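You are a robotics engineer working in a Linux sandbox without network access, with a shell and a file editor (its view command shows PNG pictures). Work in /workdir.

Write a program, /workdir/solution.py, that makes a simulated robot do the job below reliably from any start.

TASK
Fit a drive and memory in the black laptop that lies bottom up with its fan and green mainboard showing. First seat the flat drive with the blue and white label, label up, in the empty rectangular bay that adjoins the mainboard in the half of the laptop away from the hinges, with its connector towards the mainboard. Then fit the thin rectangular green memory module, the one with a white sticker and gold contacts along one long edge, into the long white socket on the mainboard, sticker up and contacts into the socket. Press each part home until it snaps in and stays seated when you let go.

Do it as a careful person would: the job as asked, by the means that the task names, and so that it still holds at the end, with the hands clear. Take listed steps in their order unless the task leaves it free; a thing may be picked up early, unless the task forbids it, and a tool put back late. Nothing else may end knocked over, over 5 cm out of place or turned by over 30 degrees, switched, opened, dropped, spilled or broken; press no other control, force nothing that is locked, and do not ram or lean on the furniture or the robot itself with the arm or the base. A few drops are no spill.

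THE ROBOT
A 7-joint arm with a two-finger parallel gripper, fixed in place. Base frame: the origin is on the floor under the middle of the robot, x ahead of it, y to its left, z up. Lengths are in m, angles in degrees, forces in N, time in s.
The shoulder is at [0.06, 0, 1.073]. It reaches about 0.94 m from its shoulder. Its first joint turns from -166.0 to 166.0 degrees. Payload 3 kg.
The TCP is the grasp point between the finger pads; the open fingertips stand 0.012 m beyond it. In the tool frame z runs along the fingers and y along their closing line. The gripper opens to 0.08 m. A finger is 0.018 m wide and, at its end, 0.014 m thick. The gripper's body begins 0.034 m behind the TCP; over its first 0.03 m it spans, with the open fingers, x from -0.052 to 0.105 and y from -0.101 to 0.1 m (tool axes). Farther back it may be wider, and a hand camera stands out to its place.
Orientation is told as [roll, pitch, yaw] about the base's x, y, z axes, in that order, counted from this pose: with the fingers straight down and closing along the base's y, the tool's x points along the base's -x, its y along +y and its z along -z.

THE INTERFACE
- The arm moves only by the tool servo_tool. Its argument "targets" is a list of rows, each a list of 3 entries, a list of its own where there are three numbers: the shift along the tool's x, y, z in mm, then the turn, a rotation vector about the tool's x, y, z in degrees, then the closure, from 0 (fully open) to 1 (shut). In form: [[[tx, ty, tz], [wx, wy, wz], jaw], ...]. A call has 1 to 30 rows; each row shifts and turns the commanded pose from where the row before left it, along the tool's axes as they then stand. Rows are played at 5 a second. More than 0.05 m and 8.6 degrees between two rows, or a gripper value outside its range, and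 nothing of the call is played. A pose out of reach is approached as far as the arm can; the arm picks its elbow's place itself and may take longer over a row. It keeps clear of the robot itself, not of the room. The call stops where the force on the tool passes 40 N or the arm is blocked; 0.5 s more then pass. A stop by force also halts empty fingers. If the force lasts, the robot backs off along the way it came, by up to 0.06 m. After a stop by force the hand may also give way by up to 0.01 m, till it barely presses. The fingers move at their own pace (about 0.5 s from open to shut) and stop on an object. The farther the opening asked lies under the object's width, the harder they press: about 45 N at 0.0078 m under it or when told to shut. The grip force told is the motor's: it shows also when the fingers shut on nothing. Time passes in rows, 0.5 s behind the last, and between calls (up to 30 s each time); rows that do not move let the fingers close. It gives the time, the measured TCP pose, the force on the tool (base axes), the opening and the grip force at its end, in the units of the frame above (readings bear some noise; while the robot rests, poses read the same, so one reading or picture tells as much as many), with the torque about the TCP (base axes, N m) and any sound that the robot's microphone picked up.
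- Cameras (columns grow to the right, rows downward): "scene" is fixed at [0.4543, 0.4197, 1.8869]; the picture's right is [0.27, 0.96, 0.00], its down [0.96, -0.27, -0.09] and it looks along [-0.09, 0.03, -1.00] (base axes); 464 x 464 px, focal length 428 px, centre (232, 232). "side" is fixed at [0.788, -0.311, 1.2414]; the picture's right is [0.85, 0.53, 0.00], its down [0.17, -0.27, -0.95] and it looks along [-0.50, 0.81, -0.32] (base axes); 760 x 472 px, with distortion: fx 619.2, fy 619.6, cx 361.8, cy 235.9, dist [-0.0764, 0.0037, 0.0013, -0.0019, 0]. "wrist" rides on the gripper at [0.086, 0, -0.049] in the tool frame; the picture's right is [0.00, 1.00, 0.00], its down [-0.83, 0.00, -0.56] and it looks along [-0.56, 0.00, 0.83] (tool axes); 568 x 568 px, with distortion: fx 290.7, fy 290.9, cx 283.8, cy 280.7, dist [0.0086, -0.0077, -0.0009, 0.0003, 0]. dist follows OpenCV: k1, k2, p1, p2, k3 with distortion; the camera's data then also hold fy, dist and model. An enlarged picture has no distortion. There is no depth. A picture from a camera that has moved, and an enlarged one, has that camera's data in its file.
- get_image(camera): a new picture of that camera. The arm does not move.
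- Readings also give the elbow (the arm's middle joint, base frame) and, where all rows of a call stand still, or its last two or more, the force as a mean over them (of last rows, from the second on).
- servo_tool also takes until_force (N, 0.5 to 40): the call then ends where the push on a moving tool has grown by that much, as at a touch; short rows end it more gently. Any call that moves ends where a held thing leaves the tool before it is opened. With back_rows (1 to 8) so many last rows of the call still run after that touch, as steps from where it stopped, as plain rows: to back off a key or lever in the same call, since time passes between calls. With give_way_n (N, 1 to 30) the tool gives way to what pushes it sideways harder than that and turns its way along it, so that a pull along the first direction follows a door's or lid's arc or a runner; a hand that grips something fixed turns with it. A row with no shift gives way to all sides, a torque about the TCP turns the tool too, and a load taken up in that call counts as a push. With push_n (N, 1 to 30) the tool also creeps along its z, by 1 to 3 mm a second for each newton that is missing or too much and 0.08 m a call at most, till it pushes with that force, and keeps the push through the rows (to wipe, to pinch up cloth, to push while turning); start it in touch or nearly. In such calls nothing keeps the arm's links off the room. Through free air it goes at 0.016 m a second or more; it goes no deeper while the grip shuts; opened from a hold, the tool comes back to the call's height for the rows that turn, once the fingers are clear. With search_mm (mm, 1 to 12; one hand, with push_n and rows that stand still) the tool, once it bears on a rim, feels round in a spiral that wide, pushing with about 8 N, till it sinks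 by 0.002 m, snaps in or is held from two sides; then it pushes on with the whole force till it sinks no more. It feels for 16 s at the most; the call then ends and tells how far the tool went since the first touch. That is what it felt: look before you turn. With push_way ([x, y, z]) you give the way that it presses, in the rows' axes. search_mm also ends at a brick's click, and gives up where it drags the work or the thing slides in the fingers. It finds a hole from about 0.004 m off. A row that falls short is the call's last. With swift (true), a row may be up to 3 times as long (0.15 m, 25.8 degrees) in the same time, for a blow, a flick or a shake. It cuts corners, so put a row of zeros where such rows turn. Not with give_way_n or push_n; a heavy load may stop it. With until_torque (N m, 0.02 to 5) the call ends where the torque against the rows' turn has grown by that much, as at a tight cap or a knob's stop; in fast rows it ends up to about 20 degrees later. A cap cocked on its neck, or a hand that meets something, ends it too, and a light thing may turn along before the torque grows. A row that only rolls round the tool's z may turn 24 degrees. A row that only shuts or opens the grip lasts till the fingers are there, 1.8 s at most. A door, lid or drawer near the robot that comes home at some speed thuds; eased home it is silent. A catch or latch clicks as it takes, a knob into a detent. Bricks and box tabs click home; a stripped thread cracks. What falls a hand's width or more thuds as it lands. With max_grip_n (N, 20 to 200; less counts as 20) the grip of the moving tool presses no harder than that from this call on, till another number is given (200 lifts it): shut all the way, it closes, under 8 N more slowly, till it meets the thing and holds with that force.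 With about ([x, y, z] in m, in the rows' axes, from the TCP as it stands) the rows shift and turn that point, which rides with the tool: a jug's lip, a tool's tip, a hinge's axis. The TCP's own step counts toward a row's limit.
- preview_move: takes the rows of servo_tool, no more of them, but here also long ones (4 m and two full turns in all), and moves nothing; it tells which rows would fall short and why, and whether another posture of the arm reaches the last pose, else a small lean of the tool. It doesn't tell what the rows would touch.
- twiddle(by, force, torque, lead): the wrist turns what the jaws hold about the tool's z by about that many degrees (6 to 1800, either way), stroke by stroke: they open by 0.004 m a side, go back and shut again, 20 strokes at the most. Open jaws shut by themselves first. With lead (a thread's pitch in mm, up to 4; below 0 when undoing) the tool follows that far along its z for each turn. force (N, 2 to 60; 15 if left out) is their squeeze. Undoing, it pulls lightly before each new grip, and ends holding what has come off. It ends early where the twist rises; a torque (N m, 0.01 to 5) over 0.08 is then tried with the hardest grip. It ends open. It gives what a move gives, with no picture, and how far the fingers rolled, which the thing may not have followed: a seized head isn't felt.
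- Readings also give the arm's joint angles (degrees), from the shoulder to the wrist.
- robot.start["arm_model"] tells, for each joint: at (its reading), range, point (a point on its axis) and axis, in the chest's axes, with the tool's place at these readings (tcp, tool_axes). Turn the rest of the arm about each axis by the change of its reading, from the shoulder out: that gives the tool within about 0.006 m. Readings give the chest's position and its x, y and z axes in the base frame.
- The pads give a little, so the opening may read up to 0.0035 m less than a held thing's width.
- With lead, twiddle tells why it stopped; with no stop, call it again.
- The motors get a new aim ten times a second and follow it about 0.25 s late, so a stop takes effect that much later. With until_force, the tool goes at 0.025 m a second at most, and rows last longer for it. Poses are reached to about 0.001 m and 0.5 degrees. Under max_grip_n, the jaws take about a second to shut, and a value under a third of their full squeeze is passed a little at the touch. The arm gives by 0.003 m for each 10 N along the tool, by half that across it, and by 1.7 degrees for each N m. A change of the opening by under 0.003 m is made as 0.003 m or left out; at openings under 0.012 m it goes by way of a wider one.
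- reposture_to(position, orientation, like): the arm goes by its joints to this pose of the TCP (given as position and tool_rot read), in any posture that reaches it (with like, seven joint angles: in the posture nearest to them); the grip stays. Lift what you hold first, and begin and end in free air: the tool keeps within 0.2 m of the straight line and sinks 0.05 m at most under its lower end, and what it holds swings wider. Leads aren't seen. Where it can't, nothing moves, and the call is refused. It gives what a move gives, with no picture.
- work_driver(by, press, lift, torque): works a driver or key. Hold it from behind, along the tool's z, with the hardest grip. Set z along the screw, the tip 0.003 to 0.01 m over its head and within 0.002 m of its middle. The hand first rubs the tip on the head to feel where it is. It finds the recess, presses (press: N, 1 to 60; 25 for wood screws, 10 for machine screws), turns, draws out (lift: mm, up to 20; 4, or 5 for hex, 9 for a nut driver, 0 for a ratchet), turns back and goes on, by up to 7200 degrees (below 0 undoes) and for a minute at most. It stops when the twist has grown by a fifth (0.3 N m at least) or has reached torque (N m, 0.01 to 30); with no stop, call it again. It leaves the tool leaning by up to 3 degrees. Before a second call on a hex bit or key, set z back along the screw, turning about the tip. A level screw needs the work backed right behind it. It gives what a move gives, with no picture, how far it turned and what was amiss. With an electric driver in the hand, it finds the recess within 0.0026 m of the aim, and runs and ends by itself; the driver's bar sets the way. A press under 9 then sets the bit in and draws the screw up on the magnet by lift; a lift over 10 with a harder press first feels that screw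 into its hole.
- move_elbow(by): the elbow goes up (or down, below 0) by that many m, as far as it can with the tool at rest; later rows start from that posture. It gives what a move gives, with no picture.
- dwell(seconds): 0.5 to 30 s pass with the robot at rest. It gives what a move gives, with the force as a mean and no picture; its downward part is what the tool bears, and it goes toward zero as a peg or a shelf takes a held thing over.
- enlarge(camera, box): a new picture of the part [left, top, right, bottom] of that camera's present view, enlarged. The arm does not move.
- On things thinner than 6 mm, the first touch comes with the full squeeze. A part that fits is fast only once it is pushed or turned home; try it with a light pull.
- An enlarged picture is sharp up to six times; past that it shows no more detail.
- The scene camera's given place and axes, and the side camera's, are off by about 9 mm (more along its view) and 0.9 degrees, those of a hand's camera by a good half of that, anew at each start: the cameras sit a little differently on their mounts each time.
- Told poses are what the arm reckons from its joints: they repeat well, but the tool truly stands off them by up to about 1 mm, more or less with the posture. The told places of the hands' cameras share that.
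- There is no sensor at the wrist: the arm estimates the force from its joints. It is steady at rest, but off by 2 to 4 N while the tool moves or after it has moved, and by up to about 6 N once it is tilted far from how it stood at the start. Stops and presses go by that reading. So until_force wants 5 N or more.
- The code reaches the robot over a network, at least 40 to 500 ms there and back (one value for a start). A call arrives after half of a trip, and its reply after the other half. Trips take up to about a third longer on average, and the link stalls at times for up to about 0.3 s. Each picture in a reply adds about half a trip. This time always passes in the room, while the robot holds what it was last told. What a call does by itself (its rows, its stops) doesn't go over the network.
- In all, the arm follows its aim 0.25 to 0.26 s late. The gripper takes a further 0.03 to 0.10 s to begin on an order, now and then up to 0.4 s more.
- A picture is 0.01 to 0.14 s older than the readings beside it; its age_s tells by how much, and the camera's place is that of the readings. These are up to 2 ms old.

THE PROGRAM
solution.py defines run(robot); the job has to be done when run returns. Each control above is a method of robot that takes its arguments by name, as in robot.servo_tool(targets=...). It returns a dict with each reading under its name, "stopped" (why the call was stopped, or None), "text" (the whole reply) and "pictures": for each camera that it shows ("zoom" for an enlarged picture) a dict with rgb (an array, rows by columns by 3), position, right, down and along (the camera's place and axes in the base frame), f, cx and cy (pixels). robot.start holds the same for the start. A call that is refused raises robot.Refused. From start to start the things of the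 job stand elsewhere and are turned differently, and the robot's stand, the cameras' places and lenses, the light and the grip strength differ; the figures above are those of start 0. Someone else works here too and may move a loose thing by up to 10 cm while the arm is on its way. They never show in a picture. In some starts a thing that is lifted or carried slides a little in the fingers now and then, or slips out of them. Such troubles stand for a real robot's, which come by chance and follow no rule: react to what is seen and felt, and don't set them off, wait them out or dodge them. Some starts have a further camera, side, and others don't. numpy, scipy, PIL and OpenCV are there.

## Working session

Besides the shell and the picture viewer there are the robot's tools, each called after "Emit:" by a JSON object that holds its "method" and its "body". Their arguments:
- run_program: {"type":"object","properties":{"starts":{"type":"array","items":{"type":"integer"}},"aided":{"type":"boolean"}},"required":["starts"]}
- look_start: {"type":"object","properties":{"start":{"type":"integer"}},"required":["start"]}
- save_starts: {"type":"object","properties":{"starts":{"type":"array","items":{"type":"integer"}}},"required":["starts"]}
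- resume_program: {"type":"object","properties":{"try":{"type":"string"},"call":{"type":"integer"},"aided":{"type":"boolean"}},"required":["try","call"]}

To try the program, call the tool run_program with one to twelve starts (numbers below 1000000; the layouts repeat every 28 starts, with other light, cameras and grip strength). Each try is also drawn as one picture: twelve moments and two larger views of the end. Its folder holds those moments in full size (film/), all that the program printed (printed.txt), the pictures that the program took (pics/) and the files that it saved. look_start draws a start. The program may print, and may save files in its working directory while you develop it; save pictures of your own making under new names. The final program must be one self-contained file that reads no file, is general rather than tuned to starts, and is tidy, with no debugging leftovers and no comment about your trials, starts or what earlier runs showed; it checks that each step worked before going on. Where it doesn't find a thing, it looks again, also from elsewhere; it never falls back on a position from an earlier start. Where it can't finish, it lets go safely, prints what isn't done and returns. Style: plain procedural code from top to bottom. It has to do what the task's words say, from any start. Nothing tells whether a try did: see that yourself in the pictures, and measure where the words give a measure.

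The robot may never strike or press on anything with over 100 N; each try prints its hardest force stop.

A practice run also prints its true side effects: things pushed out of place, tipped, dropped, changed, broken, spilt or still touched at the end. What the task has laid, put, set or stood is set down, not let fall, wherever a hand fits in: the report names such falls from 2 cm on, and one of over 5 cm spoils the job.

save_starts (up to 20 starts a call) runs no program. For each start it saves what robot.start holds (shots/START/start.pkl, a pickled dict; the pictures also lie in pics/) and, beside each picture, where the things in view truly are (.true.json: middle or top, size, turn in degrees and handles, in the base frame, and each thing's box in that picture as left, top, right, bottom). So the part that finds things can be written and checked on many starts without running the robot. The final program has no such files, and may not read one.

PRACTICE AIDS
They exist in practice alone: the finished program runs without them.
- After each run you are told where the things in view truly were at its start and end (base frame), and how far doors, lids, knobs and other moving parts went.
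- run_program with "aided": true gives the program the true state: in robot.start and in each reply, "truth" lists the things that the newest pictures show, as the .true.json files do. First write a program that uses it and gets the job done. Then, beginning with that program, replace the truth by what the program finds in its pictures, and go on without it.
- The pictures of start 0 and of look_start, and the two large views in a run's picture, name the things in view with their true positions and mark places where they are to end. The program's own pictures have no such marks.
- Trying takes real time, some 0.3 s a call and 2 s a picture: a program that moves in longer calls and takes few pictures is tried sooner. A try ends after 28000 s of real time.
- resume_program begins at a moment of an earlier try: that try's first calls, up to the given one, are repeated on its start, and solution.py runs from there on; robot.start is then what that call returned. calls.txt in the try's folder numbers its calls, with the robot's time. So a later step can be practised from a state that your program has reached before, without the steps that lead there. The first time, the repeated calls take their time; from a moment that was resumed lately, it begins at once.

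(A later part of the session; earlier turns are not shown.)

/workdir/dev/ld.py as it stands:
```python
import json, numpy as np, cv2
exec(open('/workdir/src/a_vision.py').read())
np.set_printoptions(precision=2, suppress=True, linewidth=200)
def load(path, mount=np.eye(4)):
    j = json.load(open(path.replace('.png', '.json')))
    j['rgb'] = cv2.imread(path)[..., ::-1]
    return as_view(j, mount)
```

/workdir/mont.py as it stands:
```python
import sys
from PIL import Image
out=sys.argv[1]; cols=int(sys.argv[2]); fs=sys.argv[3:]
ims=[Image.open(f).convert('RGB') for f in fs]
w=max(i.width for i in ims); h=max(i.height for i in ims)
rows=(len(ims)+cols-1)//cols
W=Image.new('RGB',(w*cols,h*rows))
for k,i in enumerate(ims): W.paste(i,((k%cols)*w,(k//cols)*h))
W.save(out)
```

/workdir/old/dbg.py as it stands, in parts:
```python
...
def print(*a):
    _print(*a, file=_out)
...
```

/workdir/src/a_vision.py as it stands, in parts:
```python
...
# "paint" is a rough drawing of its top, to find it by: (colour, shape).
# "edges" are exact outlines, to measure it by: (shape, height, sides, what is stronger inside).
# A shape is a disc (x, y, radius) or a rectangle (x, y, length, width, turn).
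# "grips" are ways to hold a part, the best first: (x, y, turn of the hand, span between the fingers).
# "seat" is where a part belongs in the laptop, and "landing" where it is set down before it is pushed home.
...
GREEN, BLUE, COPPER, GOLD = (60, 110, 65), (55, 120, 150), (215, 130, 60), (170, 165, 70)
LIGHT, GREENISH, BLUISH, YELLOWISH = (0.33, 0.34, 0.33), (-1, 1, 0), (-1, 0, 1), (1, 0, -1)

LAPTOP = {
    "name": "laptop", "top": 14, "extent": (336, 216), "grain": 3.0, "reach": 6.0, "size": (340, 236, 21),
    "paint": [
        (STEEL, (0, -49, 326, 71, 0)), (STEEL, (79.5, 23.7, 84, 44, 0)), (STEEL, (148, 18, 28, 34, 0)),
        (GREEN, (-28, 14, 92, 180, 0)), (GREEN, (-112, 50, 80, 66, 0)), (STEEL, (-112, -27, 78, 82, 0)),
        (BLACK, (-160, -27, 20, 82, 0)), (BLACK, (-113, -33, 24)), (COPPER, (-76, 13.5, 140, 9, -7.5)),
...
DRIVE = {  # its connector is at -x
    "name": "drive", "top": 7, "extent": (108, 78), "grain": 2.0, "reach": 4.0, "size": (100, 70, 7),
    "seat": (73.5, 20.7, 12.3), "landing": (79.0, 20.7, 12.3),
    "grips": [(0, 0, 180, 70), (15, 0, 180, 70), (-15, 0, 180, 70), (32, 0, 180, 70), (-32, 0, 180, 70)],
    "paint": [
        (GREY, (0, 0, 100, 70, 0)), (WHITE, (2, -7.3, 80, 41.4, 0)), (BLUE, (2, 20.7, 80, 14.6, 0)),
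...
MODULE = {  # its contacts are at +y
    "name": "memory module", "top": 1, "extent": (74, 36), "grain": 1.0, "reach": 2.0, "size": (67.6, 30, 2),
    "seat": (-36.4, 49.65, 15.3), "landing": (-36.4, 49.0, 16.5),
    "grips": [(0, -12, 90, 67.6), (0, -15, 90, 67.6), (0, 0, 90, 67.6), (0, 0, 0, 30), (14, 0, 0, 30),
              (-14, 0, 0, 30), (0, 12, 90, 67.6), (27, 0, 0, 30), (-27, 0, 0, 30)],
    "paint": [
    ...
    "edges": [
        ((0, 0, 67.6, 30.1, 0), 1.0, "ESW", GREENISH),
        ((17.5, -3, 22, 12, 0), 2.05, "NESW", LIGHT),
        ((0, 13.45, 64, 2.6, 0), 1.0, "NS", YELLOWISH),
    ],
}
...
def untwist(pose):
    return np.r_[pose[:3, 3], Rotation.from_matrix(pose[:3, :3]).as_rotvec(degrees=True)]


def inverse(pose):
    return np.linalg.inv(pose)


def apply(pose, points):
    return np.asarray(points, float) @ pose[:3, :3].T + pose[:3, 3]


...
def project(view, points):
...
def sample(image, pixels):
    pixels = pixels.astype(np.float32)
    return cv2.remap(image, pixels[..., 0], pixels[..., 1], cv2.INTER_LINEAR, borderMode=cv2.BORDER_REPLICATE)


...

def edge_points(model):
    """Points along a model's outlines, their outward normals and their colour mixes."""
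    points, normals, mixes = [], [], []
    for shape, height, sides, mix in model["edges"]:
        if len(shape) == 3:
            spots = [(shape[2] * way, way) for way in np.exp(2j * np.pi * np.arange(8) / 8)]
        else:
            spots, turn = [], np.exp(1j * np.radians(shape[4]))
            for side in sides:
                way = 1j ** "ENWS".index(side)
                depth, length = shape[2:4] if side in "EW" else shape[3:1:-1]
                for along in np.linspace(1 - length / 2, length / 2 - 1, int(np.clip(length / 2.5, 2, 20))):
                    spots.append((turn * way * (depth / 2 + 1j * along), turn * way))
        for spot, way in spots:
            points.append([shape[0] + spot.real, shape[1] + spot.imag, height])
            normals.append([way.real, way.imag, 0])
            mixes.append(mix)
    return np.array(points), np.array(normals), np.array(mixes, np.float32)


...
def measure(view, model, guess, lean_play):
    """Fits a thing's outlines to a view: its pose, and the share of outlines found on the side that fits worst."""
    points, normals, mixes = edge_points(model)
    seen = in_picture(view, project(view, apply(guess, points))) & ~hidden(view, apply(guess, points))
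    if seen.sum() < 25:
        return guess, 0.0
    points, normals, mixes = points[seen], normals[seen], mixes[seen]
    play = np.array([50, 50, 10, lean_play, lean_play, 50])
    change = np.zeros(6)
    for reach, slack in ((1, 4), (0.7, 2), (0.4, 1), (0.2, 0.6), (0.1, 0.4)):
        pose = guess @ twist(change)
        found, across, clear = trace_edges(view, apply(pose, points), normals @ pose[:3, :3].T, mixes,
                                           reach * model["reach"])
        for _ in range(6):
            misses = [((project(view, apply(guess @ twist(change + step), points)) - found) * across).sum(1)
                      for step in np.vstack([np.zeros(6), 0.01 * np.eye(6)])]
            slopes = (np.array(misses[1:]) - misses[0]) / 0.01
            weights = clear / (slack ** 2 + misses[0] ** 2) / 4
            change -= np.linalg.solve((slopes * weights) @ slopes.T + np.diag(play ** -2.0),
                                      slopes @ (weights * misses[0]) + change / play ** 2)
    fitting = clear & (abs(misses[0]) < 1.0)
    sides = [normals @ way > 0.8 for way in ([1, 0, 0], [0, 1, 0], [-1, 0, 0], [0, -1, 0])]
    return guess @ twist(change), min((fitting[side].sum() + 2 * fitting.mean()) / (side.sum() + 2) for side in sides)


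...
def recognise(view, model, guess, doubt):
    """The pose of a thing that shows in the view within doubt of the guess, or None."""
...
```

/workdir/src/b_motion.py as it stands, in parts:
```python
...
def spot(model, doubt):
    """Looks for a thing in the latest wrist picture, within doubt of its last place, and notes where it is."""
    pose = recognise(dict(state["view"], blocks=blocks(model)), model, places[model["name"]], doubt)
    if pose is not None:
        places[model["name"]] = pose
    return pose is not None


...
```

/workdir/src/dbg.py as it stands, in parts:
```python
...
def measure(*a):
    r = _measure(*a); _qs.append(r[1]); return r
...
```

```bash
cd /workdir && cat src/c_task.py; cat src/dbg.py; cat mk.sh mkr.sh brief.py show.sh
```

```text
# ------------------------------------------------------------------ picking up and setting down

def intrusion(points):
    """How deep the deepest of the points lies inside the laptop's outline; below 0 if all are outside."""
    return (np.array(LAPTOP["size"][:2]) / 2 - abs(apply(inverse(places["laptop"]), points)[:, :2])).min(1).max()


def choose_grip(part, failed):
    """The grip that suits the arm both here and at the seat and has room for the fingers: its entry and pose."""
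    here, there = places[part["name"]], places["laptop"] @ frame(part["landing"])
    options = []
    for rank, entry in enumerate(part["grips"]):
        x, y, yaw, span = entry
        fingers = [[side * 10, end * (span / 2 + out), FINGERTIP] for side in (-1, 1) for end in (-1, 1) for out in (0, 19)]
        for turn in (0, 180):
            for pitch in (0, 7, -7):
                grip = hand([x, y, 0], yaw + turn, pitch)
                cost = rank + turn / 360 + abs(pitch) / 5 + 20 * failed.count(entry)
                for pose in (here @ grip, there @ grip):
                    cost += max(0, abs(wrist_turn(pose)) - 145) / 5 + max(0, stretch(pose) - EASY_STRETCH)
                if on_bench(part):
                    cost += max(0, intrusion(apply(here @ grip, fingers)))
                options.append((cost, entry, grip))
    return min(options, key=lambda option: option[0])[1:]


def holding():
    return abs(opening() + 1 - state["span"]) < 3.5 and state["reading"]["gripper_force"] > 10


def grasp(part, failed):
    """Takes hold of a part by two opposite edges. Grips that find no room are added to failed."""
    entry, grip = choose_grip(part, failed)
    state["span"] = entry[3]
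    width = state["span"] + (8 if on_bench(part) else 3.5)
    travel(raised(upright(places[part["name"]] @ grip, 18), 28), width)
    if not look(part, 15):
        failed.append(entry)
        return False
    goal = raised(upright(places[part["name"]] @ grip, 18), part["size"][2] + 3)
    if move(goal, 5, until_force=10) and not within((goal - tool())[:2, 3], 0.6):
        correct(goal)
    depth = fingertips()[2] - apply(places[part["name"]] @ grip, [0, 0, FINGERTIP])[2]
    if touch_down(depth + (5 if on_bench(part) else 3 - part["size"][2] / 2)):
        shift([0, 0, 0.15 * part["size"][2]], 1)
    if apply(inverse(places[part["name"]]), fingertips())[2] < 1 + 0.4 * part["size"][2]:
        set_fingers(0)
        if holding():
            return True
    failed.append(entry)
    set_fingers(width)
    return False


def follow(part, hold):
    """Notes where a part has been carried to. True if it is still between the fingers."""
    places[part["name"]] = tool() @ hold
    if not holding():
        x, y, _ = places[part["name"]][:3, 3]
        places[part["name"]] = frame([x, y, state["bench"] + 10], heading(places[part["name"]]))
    return holding()


def carry(part):
    """Brings the part in the hand to its landing place and lowers it till it touches. False if it got lost."""
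    hold = inverse(tool()) @ places[part["name"]]
    if on_bench(part) and intrusion(corners(part, 0)) > -6:
        away = (places[part["name"]] - places["laptop"])[:2, 3]
        shift([*(10 * away / np.linalg.norm(away)), 1], 2)
    rise(CARRY_HEIGHT + max(0, fingertips()[2] - corners(part, 0)[:, 2].min()))
    hover = CARRY_HEIGHT - part["landing"][2]
    height, tries = hover, 0
    while tries < 6 and follow(part, hold):
        tries += 1
        goal = raised(upright(places["laptop"] @ frame(part["landing"]) @ inverse(hold), 14), height)
        if height == hover:
            travel(goal)
        elif tool()[2, 3] > goal[2, 3] + 5:
            move(goal, 5, until_force=10)
        else:
            correct(goal)
        if not follow(part, hold):
            break
        look(part, 10)
        hold = inverse(tool()) @ places[part["name"]]
        if not spot(LAPTOP, 15) and height == hover:
            if not find(LAPTOP):
                return False
        elif within(offset(part, "landing"), [0.6, 0.6, 7, 2, 1.5, 0.8]):
            break
        elif within(offset(part, "landing")[:2], 5):
            height = 4
    if not follow(part, hold):
        return False
    touch_down(offset(part, "landing")[2] + 6)
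    return follow(part, hold)


# ------------------------------------------------------------------ seating

def glide(part, beyond):
    """Moves the hand, level and slowly, by what the part lacks of its seat, and by beyond more."""
    error = offset(part, "seat")
    way = frame(yaw=heading(places["laptop"]))[:3, :2] @ -error[:2]
    distance = np.linalg.norm(way)
    way /= distance + 1e-6
    middle = places[part["name"]][:3, 3]
    change = frame(middle + way * distance, -error[5]) @ frame(-middle)
    goal = apply(change, fingertips()) + way * beyond
    move(change @ state["aim"], 0.8)
    for _ in range(3):
        if (goal - fingertips()) @ way > 0:
            shift(way * 0.7, 0.7)
    places[part["name"]] = change @ places[part["name"]]


def bring(part, failed):
    """Picks a part up, sets it down before its connector, slides it in and lets go."""
    if not grasp(part, failed):
        return
    if carry(part) and look(part, 10) and spot(LAPTOP, 15) and within(offset(part, "landing"), [2, 2, 1, 4, 2, 2]):
        glide(part, -0.3)
    let_go()


def finger_on(part):
    """Sets the shut fingers lightly on a part, clear of the socket's body. True if they touch it."""
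    point = apply(places[part["name"]], [0, -3, part["size"][2]])
    poses = [hand(point, bearing(point), -pitch) for pitch in range(14)]
    goal = next((pose for pose in poses if stretch(pose) < EASY_STRETCH), poses[-1])
    travel(raised(goal, 20), width=0)
    move(raised(goal, 5), 5, until_force=10)
    return touch_down(fingertips()[2] - point[2] + 6) and abs(fingertips()[2] - point[2]) < 3


def nudge(part):
    """Slides a part that lies just beside its seat into it, under a light finger."""
    if finger_on(part):
        shift([0, 0, -1.5], 1)
        glide(part, 0.4)


def press(part):
    """Presses a part down, harder step by step, till it snaps in."""
    if finger_on(part):
        snaps, idle = state["snaps"], force()
        for _ in range(16):
            if state["snaps"] > snaps or np.linalg.norm(force() - idle) > 29 or not shift([0, 0, -1.5], 0.75):
                break


def fit(part):
    """Looks at how a part lies and does the step that is due, till it has snapped in and lies in its seat."""
    failed, snaps, touches = [], state["snaps"], 0
    for _ in range(24):
        if not locate(part):
            return False
        error = offset(part, "seat")
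        if state["snaps"] > snaps and within(error, [0.8, 0.8, 0.8, 2.5, 1.5, 1.5]):
            return True
        touches += 1
        if touches <= 5 and within(error, [0.7, 0.7, 1.7, 2.5, 1.5, 1]):
            press(part)
        elif touches <= 4 and within(error, [8, 8, 4, 12, 8, 15]):
            nudge(part)
        else:
            bring(part, failed)
            touches = 0
    return False


# ------------------------------------------------------------------ the job

def begin(robot):
    state.update(robot=robot, reading=robot.start, jaw=0.0, span=0.0, snaps=0, mount=np.eye(4), bench=800.0)
    state["aim"] = tool()
    state["lens"] = as_view(robot.start["pictures"]["wrist"])
    state["camera"] = inverse(tool()) @ state["lens"]["told"]
    scene = as_view(robot.start["pictures"]["scene"])
    state["middle"] = bench_point(scene)
    for model in (LAPTOP, DRIVE, MODULE):
        places[model["name"]] = matches_on_bench(scene, model)[0]


def run(robot):
    begin(robot)
    if not any(find(LAPTOP) and calibrate() for _ in range(3)):
        print("Not done: the laptop wasn't found, so neither the drive nor the memory module is fitted.")
    elif not fit(DRIVE):
        print("Not done: the drive isn't seated, and the memory module isn't fitted.")
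    elif not fit(MODULE):
        print("Not done: the drive is seated, but the memory module isn't.")
    else:
        print("Done: the drive and the memory module have snapped in and stay seated.")
    rise(150)


import pickle
np.set_printoptions(precision=2, suppress=True, linewidth=200)
_out = open('log.txt', 'w', buffering=1)
def log(*a):
    print(*[round(float(x), 2) if isinstance(x, float) else x for x in a], file=_out)
class Spy:
    def __init__(s, robot):
        s.r = robot; s.start = robot.start; s.Refused = robot.Refused; s.n = 0
    def __getattr__(s, name):
        def call(**kw):
            r = getattr(s.r, name)(**kw); s.n += 1
            if 'position' in r:
                extra = {k: v for k, v in r.items() if not k.startswith('stopped') and k not in ('stopped', 'text', 't', 'position', 'tool_rot', 'wrist_force', 'ft_torque', 'gripper_width', 'gripper_force', 'joint angles', 'elbow', "joints allow a turn about the tool's z of", 'chest position', 'chest axes', 'truth', 'pictures', 'mean force')}
                L = frame(np.r_[places['laptop'][:2, 3], 800], heading(places['laptop']))
                p = apply(inverse(L), np.array(r['position']) * 1000); F = np.array(r['wrist_force']) @ L[:3, :3]
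                st = r['stopped'] or ''
                log(' #%d t%.0f' % (s.n, r['t']), p.round(1), r['tool_rot'], 'F', F.round(1), 'w%.1f g%.0f q4 %.0f q7 %.0f' % (r['gripper_width'] * 1000, r['gripper_force'], r['joint angles'][3], r['joint angles'][6]), 'touch' if 'as much as was asked' in st else st and 'STOP ' + st, extra or '')
            elif 'heard' in r: log(' #%d heard in picture' % s.n, r['heard'])
            return r
        return call
def keep(tag):
    d = {k: v for k, v in state.items() if k not in ('robot', 'view', 'reading')}
    d['reading'] = {k: v for k, v in state['reading'].items() if k != 'pictures'}
    d['lens'] = dict(d['lens'], rgb=np.zeros((d['lens']['rgb'].shape[0], 1), np.uint8))
    pickle.dump((d, places), open('state%d.pkl' % state['robot'].n, 'wb'))
def restore(robot):
    d, p = pickle.loads(BLOB); state.update(d); places.update(p); state.update(robot=Spy(robot)); state['robot'].n = CALL
def _wrap(name, keeps=False):
    f = globals()[name]
    def g(*a, **k):
        if keeps: keep(name)
        log('>', name, *[x['name'] for x in a if isinstance(x, dict)], '@%d' % state['robot'].n)
        r = f(*a, **k)
        if r is False: log('<', name, 'FALSE')
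        return r
    globals()[name] = g
for _n in ('grasp', 'carry', 'glide', 'nudge', 'press', 'fit', 'locate'): _wrap(_n, True)
for _n in ('calibrate', 'let_go'): _wrap(_n)
_measure, _recognise, _choose, _qs = measure, recognise, choose_grip, []
def measure(*a):
    r = _measure(*a); _qs.append(r[1]); return r
def recognise(view, model, guess, doubt):
    _qs.clear(); r = _recognise(view, model, guess, doubt); n = state['robot'].n
    q = max(_qs[1::2]); tag = 'see %s #%d q%.2f n%d' % (model['name'][:6], n, q, len(_qs) // 2)
    pickle.dump((dict(view, rgb=view['rgb'].astype(np.uint8)), model['name'], guess, doubt, r), open('view%d_%s.pkl' % (n, model['name'][:3]), 'wb'))
    if r is None: log(tag, 'NONE', untwist(guess))
    elif model is LAPTOP: log(tag, untwist(inverse(guess) @ r))
    else: log(tag, untwist(inverse(places['laptop'] @ frame(model['seat'])) @ r), 'z %.1f' % r[2, 3], 'moved %.1f' % np.linalg.norm((r - guess)[:3, 3]))
    return r
_offset, _last = offset, [None]
def offset(part, place):
    r = _offset(part, place)
    if _last[0] != str(r): log('  offset', place, r); _last[0] = str(r)
    return r
def choose_grip(part, failed):
    e, g = _choose(part, failed); a, b = places[part['name']] @ g, places['laptop'] @ frame(part['landing']) @ g
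    log('grip', e, 'yaw %.0f lean %.0f wt %.0f %.0f stretch %.0f %.0f' % (heading(g), lean(g), wrist_turn(a), wrist_turn(b), stretch(a), stretch(b)), 'bench %.1f' % state['bench'])
    return e, g
_run = run
def run(robot):
    _run(Spy(robot))
#!/bin/bash
cd /workdir; cat src/a_vision.py src/b_motion.py src/c_task.py src/dbg.py "$@" > solution.py
#!/bin/bash
# mkr.sh run call files...
cd /workdir; r=$1; n=$2; shift; shift
./mk.sh "$@"; python3 -c "print('BLOB =', repr(open('runs/$r/state$n.pkl','rb').read())); print('CALL = $n')" >> solution.py
#!/usr/bin/env python3
"""brief.py [run prefix]: one compact line per step"""
import sys,glob,re,os
pre=sys.argv[1] if len(sys.argv)>1 else sorted(os.listdir('/workdir/runs'))[-1][:3]
for d in sorted(glob.glob('/workdir/runs/%s*'%pre),key=lambda p:int(p.split('start')[-1])):
    L=open(d+'/log.txt').read().splitlines(); out=[]; cur=''; qs={}; lastoff=''; lastF=''
    for l in L:
        if l.startswith('> '):
            n=l.split()[1]
            if cur=='locate' and lastoff: out.append(lastoff)
            cur=n; lastoff=''
            if n=='fit': out.append('\n  '+l.split()[2].upper())
            elif n in('nudge','press','carry','glide','calibrate'): out.append(n+l.split()[-1])
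        elif l.startswith('grip'): out.append(re.sub(r' bench.*| stretch','',l).replace(', ',','))
        elif 'offset seat' in l:
            v=[float(x) for x in l.split('[')[1].strip(' ]').split()]; lastoff='['+' '.join('%.1f'%x if abs(x)<10 else '%.0f'%x for x in v)+']'
        elif l.startswith('see'):
            p=l.split(); q=float(p[3][1:])
            if 'NONE' in l: out.append('NONE(%s %s %s)'%(p[1],p[2],p[3]))
            else:
                qs.setdefault(p[1],[]).append(q)
                m=re.search(r'moved ([\d.]+)',l)
                if m and float(m.group(1))>(1.6 if cur in('carry','grasp') else 45): out.append('MOVED%s(%s)'%(m.group(1),p[2]))
                if p[1]=='laptop' and int(p[2][1:])>10:
                    v=[float(x) for x in l.split('[')[1].strip(' ]').split()]
                    if max(map(abs,v))>1.6: out.append('LAPTOP%s%s'%(p[2],[round(x,1) for x in v]))
        elif l.startswith('<'): out.append(l[2:].upper())
        elif 'STOP' in l: out.append(l.split()[0]+' '+('LOST' if 'left the tool' in l else l[l.index('STOP'):][:110]))
        if 'heard' in l: out.append('%s %s F%s'%(l.split()[0],l[l.index('heard')+7:].strip(" '}").upper(), re.sub(r' +',' ',l.split(' F ')[1].split(']')[0])+']' if ' F ' in l else ''))
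    if cur=='locate' and lastoff: out.append(lastoff)
    print(os.path.basename(d),' '.join(out),'\n  minq',{k:min(v) for k,v in qs.items()}, open(d+'/printed.txt').read().strip()[-200:][:40])
#!/bin/bash
# show.sh [run] [pattern]
r=${1:-$(ls /workdir/runs | tail -1)}; grep -E "${2:-.}" /workdir/runs/$r*/log.txt | sed 's/F changed by as much as was asked; line/touch/' | cut -c1-${3:-150}
```

```bash
cd /workdir && ls runs | tr '\n' ' '; echo; ls runs/*/view*_mem.pkl | wc -l; cat dev/vw.py; ls dev; ./brief.py 020
```

```text
003_start0 004_start7 005_start7 006_start0 007_start0 008_start0 009_start0 009_start1 009_start4 010_start1 011_start0 012_start23 012_start5 012_start8 013_start23 014_start23 015_start23 016_start23 017_start23 018_start23 019_start23 020_start20 020_start23 020_start6 
22
"""vw.py out cols view.pkl...: draws the model's edge points (green fits, red doesn't)"""
import sys,pickle
exec(open('/workdir/dev/ld.py').read())
MODELS={m['name']:m for m in (LAPTOP,DRIVE,MODULE)}
def draw(f,zoom=True):
    v,name,guess,doubt,r=pickle.load(open(f,'rb')); v['rgb']=v['rgb'].astype(np.float32); m=MODELS[name]
    r2=recognise(v,m,guess,doubt)
    p,q=measure(v,m,r2 if r2 is not None else guess,10)
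    print(f,'q %.2f'%q,'found' if r2 is not None else 'NONE',untwist(inverse(guess)@p))
    pts,nor,mix=edge_points(m); P=apply(p,pts)
    found,across,clear=trace_edges(v,P,nor@p[:3,:3].T,mix,0.1*m['reach'])
    u=project(v,P); ok=clear&(abs(((u-found)*across).sum(1))<1); hid=hidden(v,P)
    lo,hi=u.min(0)-30,u.max(0)+30
    if not zoom: lo,hi=np.zeros(2),np.full(2,568.)
    s=700/(hi-lo).max(); A=np.array([[s,0,-lo[0]*s],[0,s,-lo[1]*s]])
    im=cv2.warpAffine(v['rgb'][...,::-1].astype(np.uint8),A,(700,int(min(700,(hi-lo)[1]*s))),flags=cv2.INTER_CUBIC)
    for a,o,h in zip((u-lo)*s,ok,hid): cv2.circle(im,tuple(int(round(x)) for x in a),2,(255,0,0) if h else (0,255,0) if o else (0,0,255),-1)
    return im
if __name__=='__main__':
    zoom='-w' not in sys.argv; a=[x for x in sys.argv if x!='-w']
    ims=[draw(f,zoom) for f in a[3:]]; c=int(a[2]); rows=[]
    for i in range(0,len(ims),c):
        h=max(x.shape[0] for x in ims[i:i+c]); row=np.zeros((h,700*c,3),np.uint8)
        for j,x in enumerate(ims[i:i+c]): row[:x.shape[0],j*700:j*700+700]=x
        rows.append(row)
    cv2.imwrite(a[1],np.vstack(rows))
base.py
cams7.pkl
fitshape.py
layouts.json
ld.py
reach.py
recon.py
recon7.pkl
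t_measure.py
t_search.py
v1.py
v2.py
v3.py
v4.py
vw.py
020_start6 calibrate@2 
  DRIVE [212 -227 -12 -0.2 -0.1 101] grip (0,0,180,70) yaw 180 lean 0 wt 11 -64 564 619 carry@20 glide@30 [0.0 -0.1 -0.1 -0.2 0.1 0.1] press@36 #48 SNAP F[ 9. 2.2 25.1] [0.1 -0.0 -0.1 -0.0 0.1 0.1] 
  MEMORY [300 16 -15 0.3 0.3 101] grip (14,0,0,30) yaw -0 lean 7 wt -144 120 426 683 carry@60 NONE(memory #66 q0.49) [0.1 0.0 1.3 0.5 -0.2 0.2] press@74 #86 SNAP F[ 4.1 -1.7 16.9] [0.2 -0.0 0.4 1.9 -0.8 0.0] 
  minq {'laptop': 0.78, 'drive': 1.0, 'memory': 0.66} Done: the drive and the memory module ha
020_start20 calibrate@2 
  DRIVE [140 304 -13 -0.1 -0.2 -161] grip (0,0,180,70) yaw 180 lean 7 wt 15 -160 551 687 carry@19 #22 LOST CARRY FALSE [5.0 3.2 0.0 0.0 0.0 4.0] nudge@27 glide@32 [4.1 2.0 0.1 0.0 -0.1 3.7] nudge@38 glide@43 [3.2 1.0 0.1 0.1 -0.1 3.5] nudge@50 glide@55 [2.5 0.5 0.1 0.1 -0.0 3.2] nudge@61 #64 SNAP F[-1. -0.6 -1.4] glide@66 [0.9 0.2 0.1 0.0 -0.0 3.1] grip (0,0,180,70) yaw -0 lean 7 wt 23 20 686 687 carry@78 #79 LOST #79 POP F[ 0.5 -0.6 0.3] CARRY FALSE [0.7 0.1 1.1 -0.1 -0.1 -0.8] press@84 #98 SNAP F[-6.8 10.1 21.7] [0.2 -0.0 0.1 0.0 -0.1 -0.6] 
  MEMORY [-15 214 -15 0.2 -0.4 -161] grip (0,-12,90,67.6) yaw 90 lean 0 wt -50 117 413 640 carry@111 NONE(memory #115 q0.59) [0.2 -0.1 0.8 -0.1 -0.4 0.1] press@127 #138 SNAP F[-3.4 4.9 16.7] [0.1 -0.2 -0.3 0.5 -0.4 0.1] 
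  minq {'laptop': 0.95, 'drive': 1.0, 'memory': 0.86} Done: the drive and the memory module ha
020_start23 calibrate@2 
  DRIVE [-370 -208 -12 -0.2 0.0 -3.5] grip (0,0,180,70) yaw 180 lean 0 wt 9 53 453 581 carry@19 glide@27 [-0.3 -0.1 0.0 -0.2 -0.1 -0.1] press@33 #42 SNAP F[-0.7 -6.5 14. ] [0.1 -0.0 0.1 -0.0 -0.2 -0.1] 
  MEMORY [7.6 -282 -16 1.1 0.1 -3.4] grip (0,-12,90,67.6) yaw 90 lean 0 wt -51 -47 311 593 carry@54 LAPTOP#67[-1.7, 0.5, 0.2, 0.1, 0.1, 0.2] [-0.1 -0.2 1.0 -0.1 -0.4 -0.6] press@67 #78 SNAP F[ 1.6 -8.4 19.4] [-0.0 0.1 -0.3 -0.1 -0.5 -0.2] 
  minq {'laptop': 0.85, 'drive': 1.0, 'memory': 0.88} Done: the drive and the memory module ha
```

```bash
cd /workdir && cat dev/ld.py; ls runs/*/view*_mem.pkl | tr '\n' ' '; cat > dev/rect.py <<'EOF'
import sys,pickle
exec(open('/workdir/dev/ld.py').read())
ims=[]
for f in sys.argv[3:]:
    v,name,guess,doubt,r=pickle.load(open(f,'rb')); v['rgb']=v['rgb'].astype(np.float32)
    p=r if r is not None else measure(v,MODULE,guess,10)[0]
    x,y=np.meshgrid(np.arange(-42,42,0.12),np.arange(22,-20,-0.12))
    im=sample(v['rgb'],project(v,apply(p,np.dstack([x,y,np.full_like(x,float(sys.argv[2]))])))).astype(np.uint8)[...,::-1].copy()
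    for cx,cy,w,h in((-24,-3,10,14),(-11,-3,10,14)):
        for sx in(-1,1):
            for sy in(-1,1):
                cv2.circle(im,(int(round((cx+sx*w/2+42)/.12)),int(round((22-(cy+sy*h/2))/.12))),2,(0,0,255),-1)
    ims.append(im)
while len(ims)%2: ims.append(ims[0]*0)
cv2.imwrite(sys.argv[1],np.vstack([np.hstack(ims[i:i+2]) for i in range(0,len(ims),2)]))
EOF
python3 dev/rect.py /tmp/m.png 2.0 $(ls runs/020_start6/view*_mem.pkl | head -4) $(ls runs/020_start23/view*_mem.pkl | head -4)
```

```text
import json, numpy as np, cv2
exec(open('/workdir/src/a_vision.py').read())
np.set_printoptions(precision=2, suppress=True, linewidth=200)
def load(path, mount=np.eye(4)):
    j = json.load(open(path.replace('.png', '.json')))
    j['rgb'] = cv2.imread(path)[..., ::-1]
    return as_view(j, mount)
runs/020_start20/view103_mem.pkl runs/020_start20/view105_mem.pkl runs/020_start20/view115_mem.pkl runs/020_start20/view117_mem.pkl runs/020_start20/view119_mem.pkl runs/020_start20/view122_mem.pkl runs/020_start20/view127_mem.pkl runs/020_start20/view141_mem.pkl runs/020_start23/view47_mem.pkl runs/020_start23/view49_mem.pkl runs/020_start23/view57_mem.pkl runs/020_start23/view59_mem.pkl runs/020_start23/view62_mem.pkl runs/020_start23/view67_mem.pkl runs/020_start23/view81_mem.pkl runs/020_start6/view53_mem.pkl runs/020_start6/view55_mem.pkl runs/020_start6/view64_mem.pkl runs/020_start6/view66_mem.pkl runs/020_start6/view69_mem.pkl runs/020_start6/view74_mem.pkl runs/020_start6/view89_mem.pkl 
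```

View /tmp/m.png

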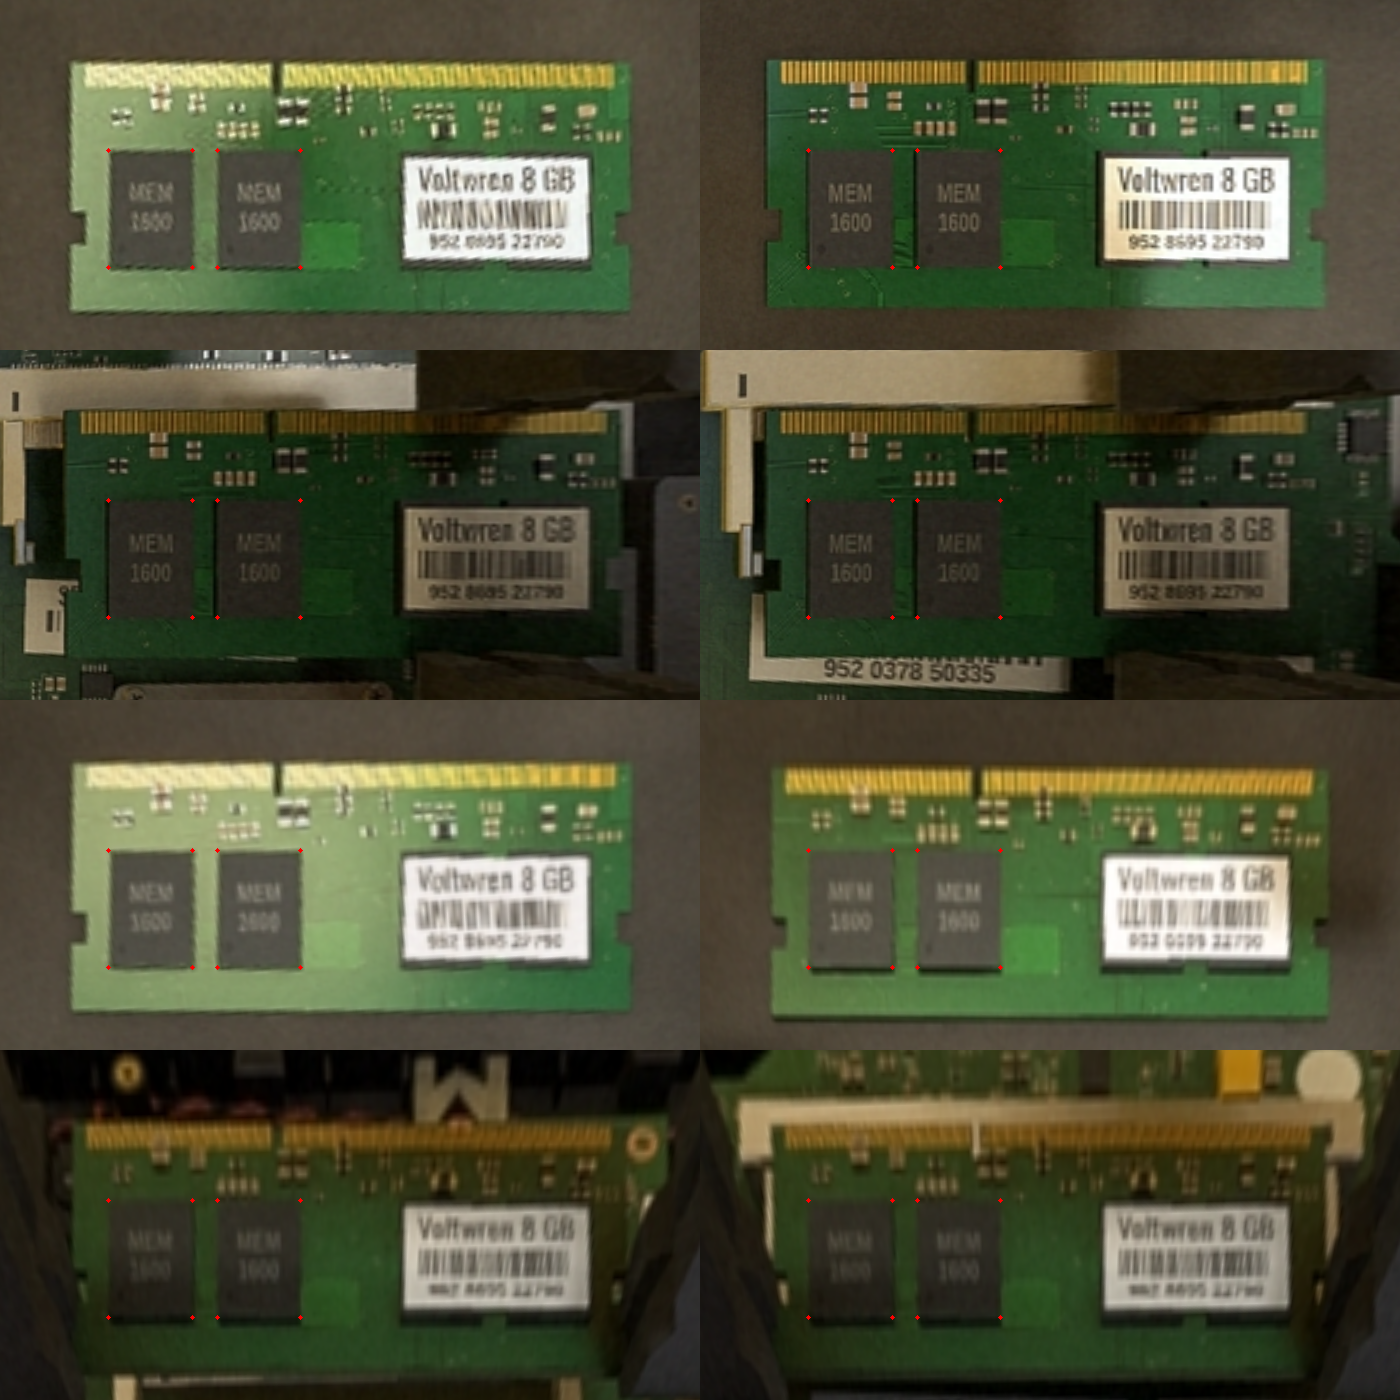

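```bash
cd /workdir && mkdir -p old/v020 && cp src/*.py old/v020/ && python3 - <<'EOF'
import re
p='src/a_vision.py'; s=open(p).read()
s=s.replace('''# "edges" are exact outlines, to measure it by: (shape, height, sides, what is stronger inside).
''','''# "edges" are exact outlines, to measure it by: (shape, height, sides, what is stronger inside).
# A block has two heights: its outline is its top, but its foot on the sides that face the camera.
''')
s=s.replace('''LIGHT, GREENISH, BLUISH, YELLOWISH = (0.33, 0.34, 0.33), (-1, 1, 0), (-1, 0, 1), (1, 0, -1)''',
'''LIGHT, REDDISH, GREENISH, BLUISH, YELLOWISH = (0.33, 0.34, 0.33), (1, -1, 0), (-1, 1, 0), (-1, 0, 1), (1, 0, -1)''')
s=s.replace('''        ((0, 0, 67.6, 30.1, 0), 1.0, "ESW", GREENISH),
        ((17.5, -3, 22, 12, 0), 2.05, "NESW", LIGHT),
        ((0, 13.45, 64, 2.6, 0), 1.0, "NS", YELLOWISH),
''','''        ((0, 0, 67.6, 30.1, 0), 1.0, "S", GREENISH),                  # rear edge
        ((-24, -3, 10, 14, 0), (2.0, 1.0), "NESW", REDDISH),          # chips
        ((-11, -3, 10, 14, 0), (2.0, 1.0), "NESW", REDDISH),
        ((17.5, -3, 22, 12, 0), 2.05, "NESW", LIGHT),                 # sticker
        ((0, 13.45, 64, 2.6, 0), 1.0, "NS", YELLOWISH),               # contacts
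''')
s=s.replace('''def edge_points(model):
    """Points along a model's outlines, their outward normals and their colour mixes."""''','''def edge_points(model, eye):
    """Points along a model's outlines as seen from eye, their outward normals and their colour mixes."""''')
s=s.replace('''        for spot, way in spots:
            points.append([shape[0] + spot.real, shape[1] + spot.imag, height])
            normals.append([way.real, way.imag, 0])
''','''        for spot, way in spots:
            point, normal = np.add(shape[:2], [spot.real, spot.imag]), [way.real, way.imag]
            points.append([*point, np.min(height) if (eye[:2] - point) @ normal > 0 else np.max(height)])
            normals.append([*normal, 0])
''')
s=s.replace('''    points, normals, mixes = edge_points(model)
''','''    points, normals, mixes = edge_points(model, apply(inverse(guess), view["pose"][:3, 3]))
''')
open(p,'w').write(s)
p='dev/vw.py'; s=open(p).read()
s=s.replace("edge_points(m);","edge_points(m,apply(inverse(p),v['pose'][:3,3]));")
open(p,'w').write(s)
EOF
cat > dev/cmp.py <<'EOF'
import sys,pickle,time
exec(open('/workdir/dev/ld.py').read())
MODELS={m['name']:m for m in (LAPTOP,DRIVE,MODULE)}
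for f in sys.argv[1:]:
    v,name,guess,doubt,r=pickle.load(open(f,'rb')); v['rgb']=v['rgb'].astype(np.float32); m=MODELS[name]
    t=time.time(); r2=recognise(v,m,guess,doubt); t=time.time()-t
    p,q=measure(v,m,r2 if r2 is not None else guess,10)
    print(f[5:],'q %.2f'%q,'found' if r2 is not None else 'NONE',untwist(inverse(r)@p) if r is not None else 'was none','%.1fs'%t)
EOF
python3 dev/cmp.py runs/020*/view*_mem.pkl
```

```text
020_start20/view103_mem.pkl q 1.00 found [-0.02 -0.02  0.04 -0.06  0.04  0.03] 0.3s
020_start20/view105_mem.pkl q 0.97 found [ 0.01  0.    0.01 -0.05  0.05  0.02] 0.0s
020_start20/view115_mem.pkl q 0.94 found was none 0.0s
020_start20/view117_mem.pkl q 0.92 found [-0.04 -0.26  0.15 -0.08  0.01  0.02] 0.0s
020_start20/view119_mem.pkl q 0.84 found [-0.04 -0.25  0.14 -0.09 -0.07 -0.13] 0.0s
020_start20/view122_mem.pkl q 0.92 found [-0.04 -0.23  0.13 -0.08  0.07  0.13] 0.0s
020_start20/view127_mem.pkl q 0.97 found [ 0.05 -0.01  0.1   0.06  0.42  0.01] 0.0s
020_start20/view141_mem.pkl q 1.00 found [ 0.02  0.07  0.25  0.18  0.43 -0.08] 0.0s
020_start23/view47_mem.pkl q 0.98 found [-0.01  0.11 -0.29  0.11 -0.21 -0.07] 0.3s
020_start23/view49_mem.pkl q 0.97 found [ 0.02  0.    0.01 -0.05  0.08  0.03] 0.0s
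020_start23/view57_mem.pkl q 0.92 found [ 0.02 -0.05  0.06 -0.13 -0.19 -0.47] 0.0s
020_start23/view59_mem.pkl q 0.93 found [ 0.01 -0.1   0.07 -0.07  0.06  0.06] 0.0s
020_start23/view62_mem.pkl q 0.92 found [-0.02 -0.33  0.22 -0.15 -0.06 -0.13] 0.0s
020_start23/view67_mem.pkl q 1.00 found [ 0.03 -0.17  0.39 -0.32 -0.44 -0.16] 0.0s
020_start23/view81_mem.pkl q 1.00 found [ 0.04 -0.16  0.39 -0.35 -0.02 -0.  ] 0.0s
020_start6/view53_mem.pkl q 1.00 found [ 0.06  0.11 -0.26  0.13 -0.03 -0.04] 0.3s
020_start6/view55_mem.pkl q 1.00 found [ 0.06 -0.    0.05  0.3   0.12  0.01] 0.0s
020_start6/view64_mem.pkl q 0.96 found [-0.02 -0.02  0.15  0.08  0.25  0.07] 0.0s
020_start6/view66_mem.pkl q 0.96 found was none 0.0s
020_start6/view69_mem.pkl q 0.96 found [ 0.07 -0.02  0.12  0.91 -0.09  0.07] 0.0s
020_start6/view74_mem.pkl q 1.00 found [ 0.03  0.08  0.21  0.1  -0.    0.05] 0.0s
020_start6/view89_mem.pkl q 0.97 found [-0.32 -0.12 -0.47 -1.36  0.86 -0.13] 0.0s
```

```bash
cd /workdir && python3 - <<'EOF'
import json,glob,collections
c=collections.Counter()
for f in glob.glob('shots/*/pics/*scene.true.json'):
    j=json.load(open(f))
    t=j if isinstance(j,list) else j.get('things',j)
    for x in t: c[x['name'] if isinstance(x,dict) else x]+=1
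print(c)
EOF
python3 mont.py /tmp/m.png 4 $(for i in 0 1 2 7 13 17 22 25; do echo shots/$i/pics/000_scene.png; done)
```

```text
Counter({'opened laptop': 40, '8 GB memory module': 36, '480 GB drive': 30, 'clock battery': 23, 'laptop lid': 20, 'cooling fan': 20, 'wireless card': 20, 'grey aerial lead': 18, 'black aerial lead': 18, 'clock battery lead': 15, 'usb board': 12, 'clock battery plug': 2, 'power jack board': 2, 'red tester screwdriver': 1})
```

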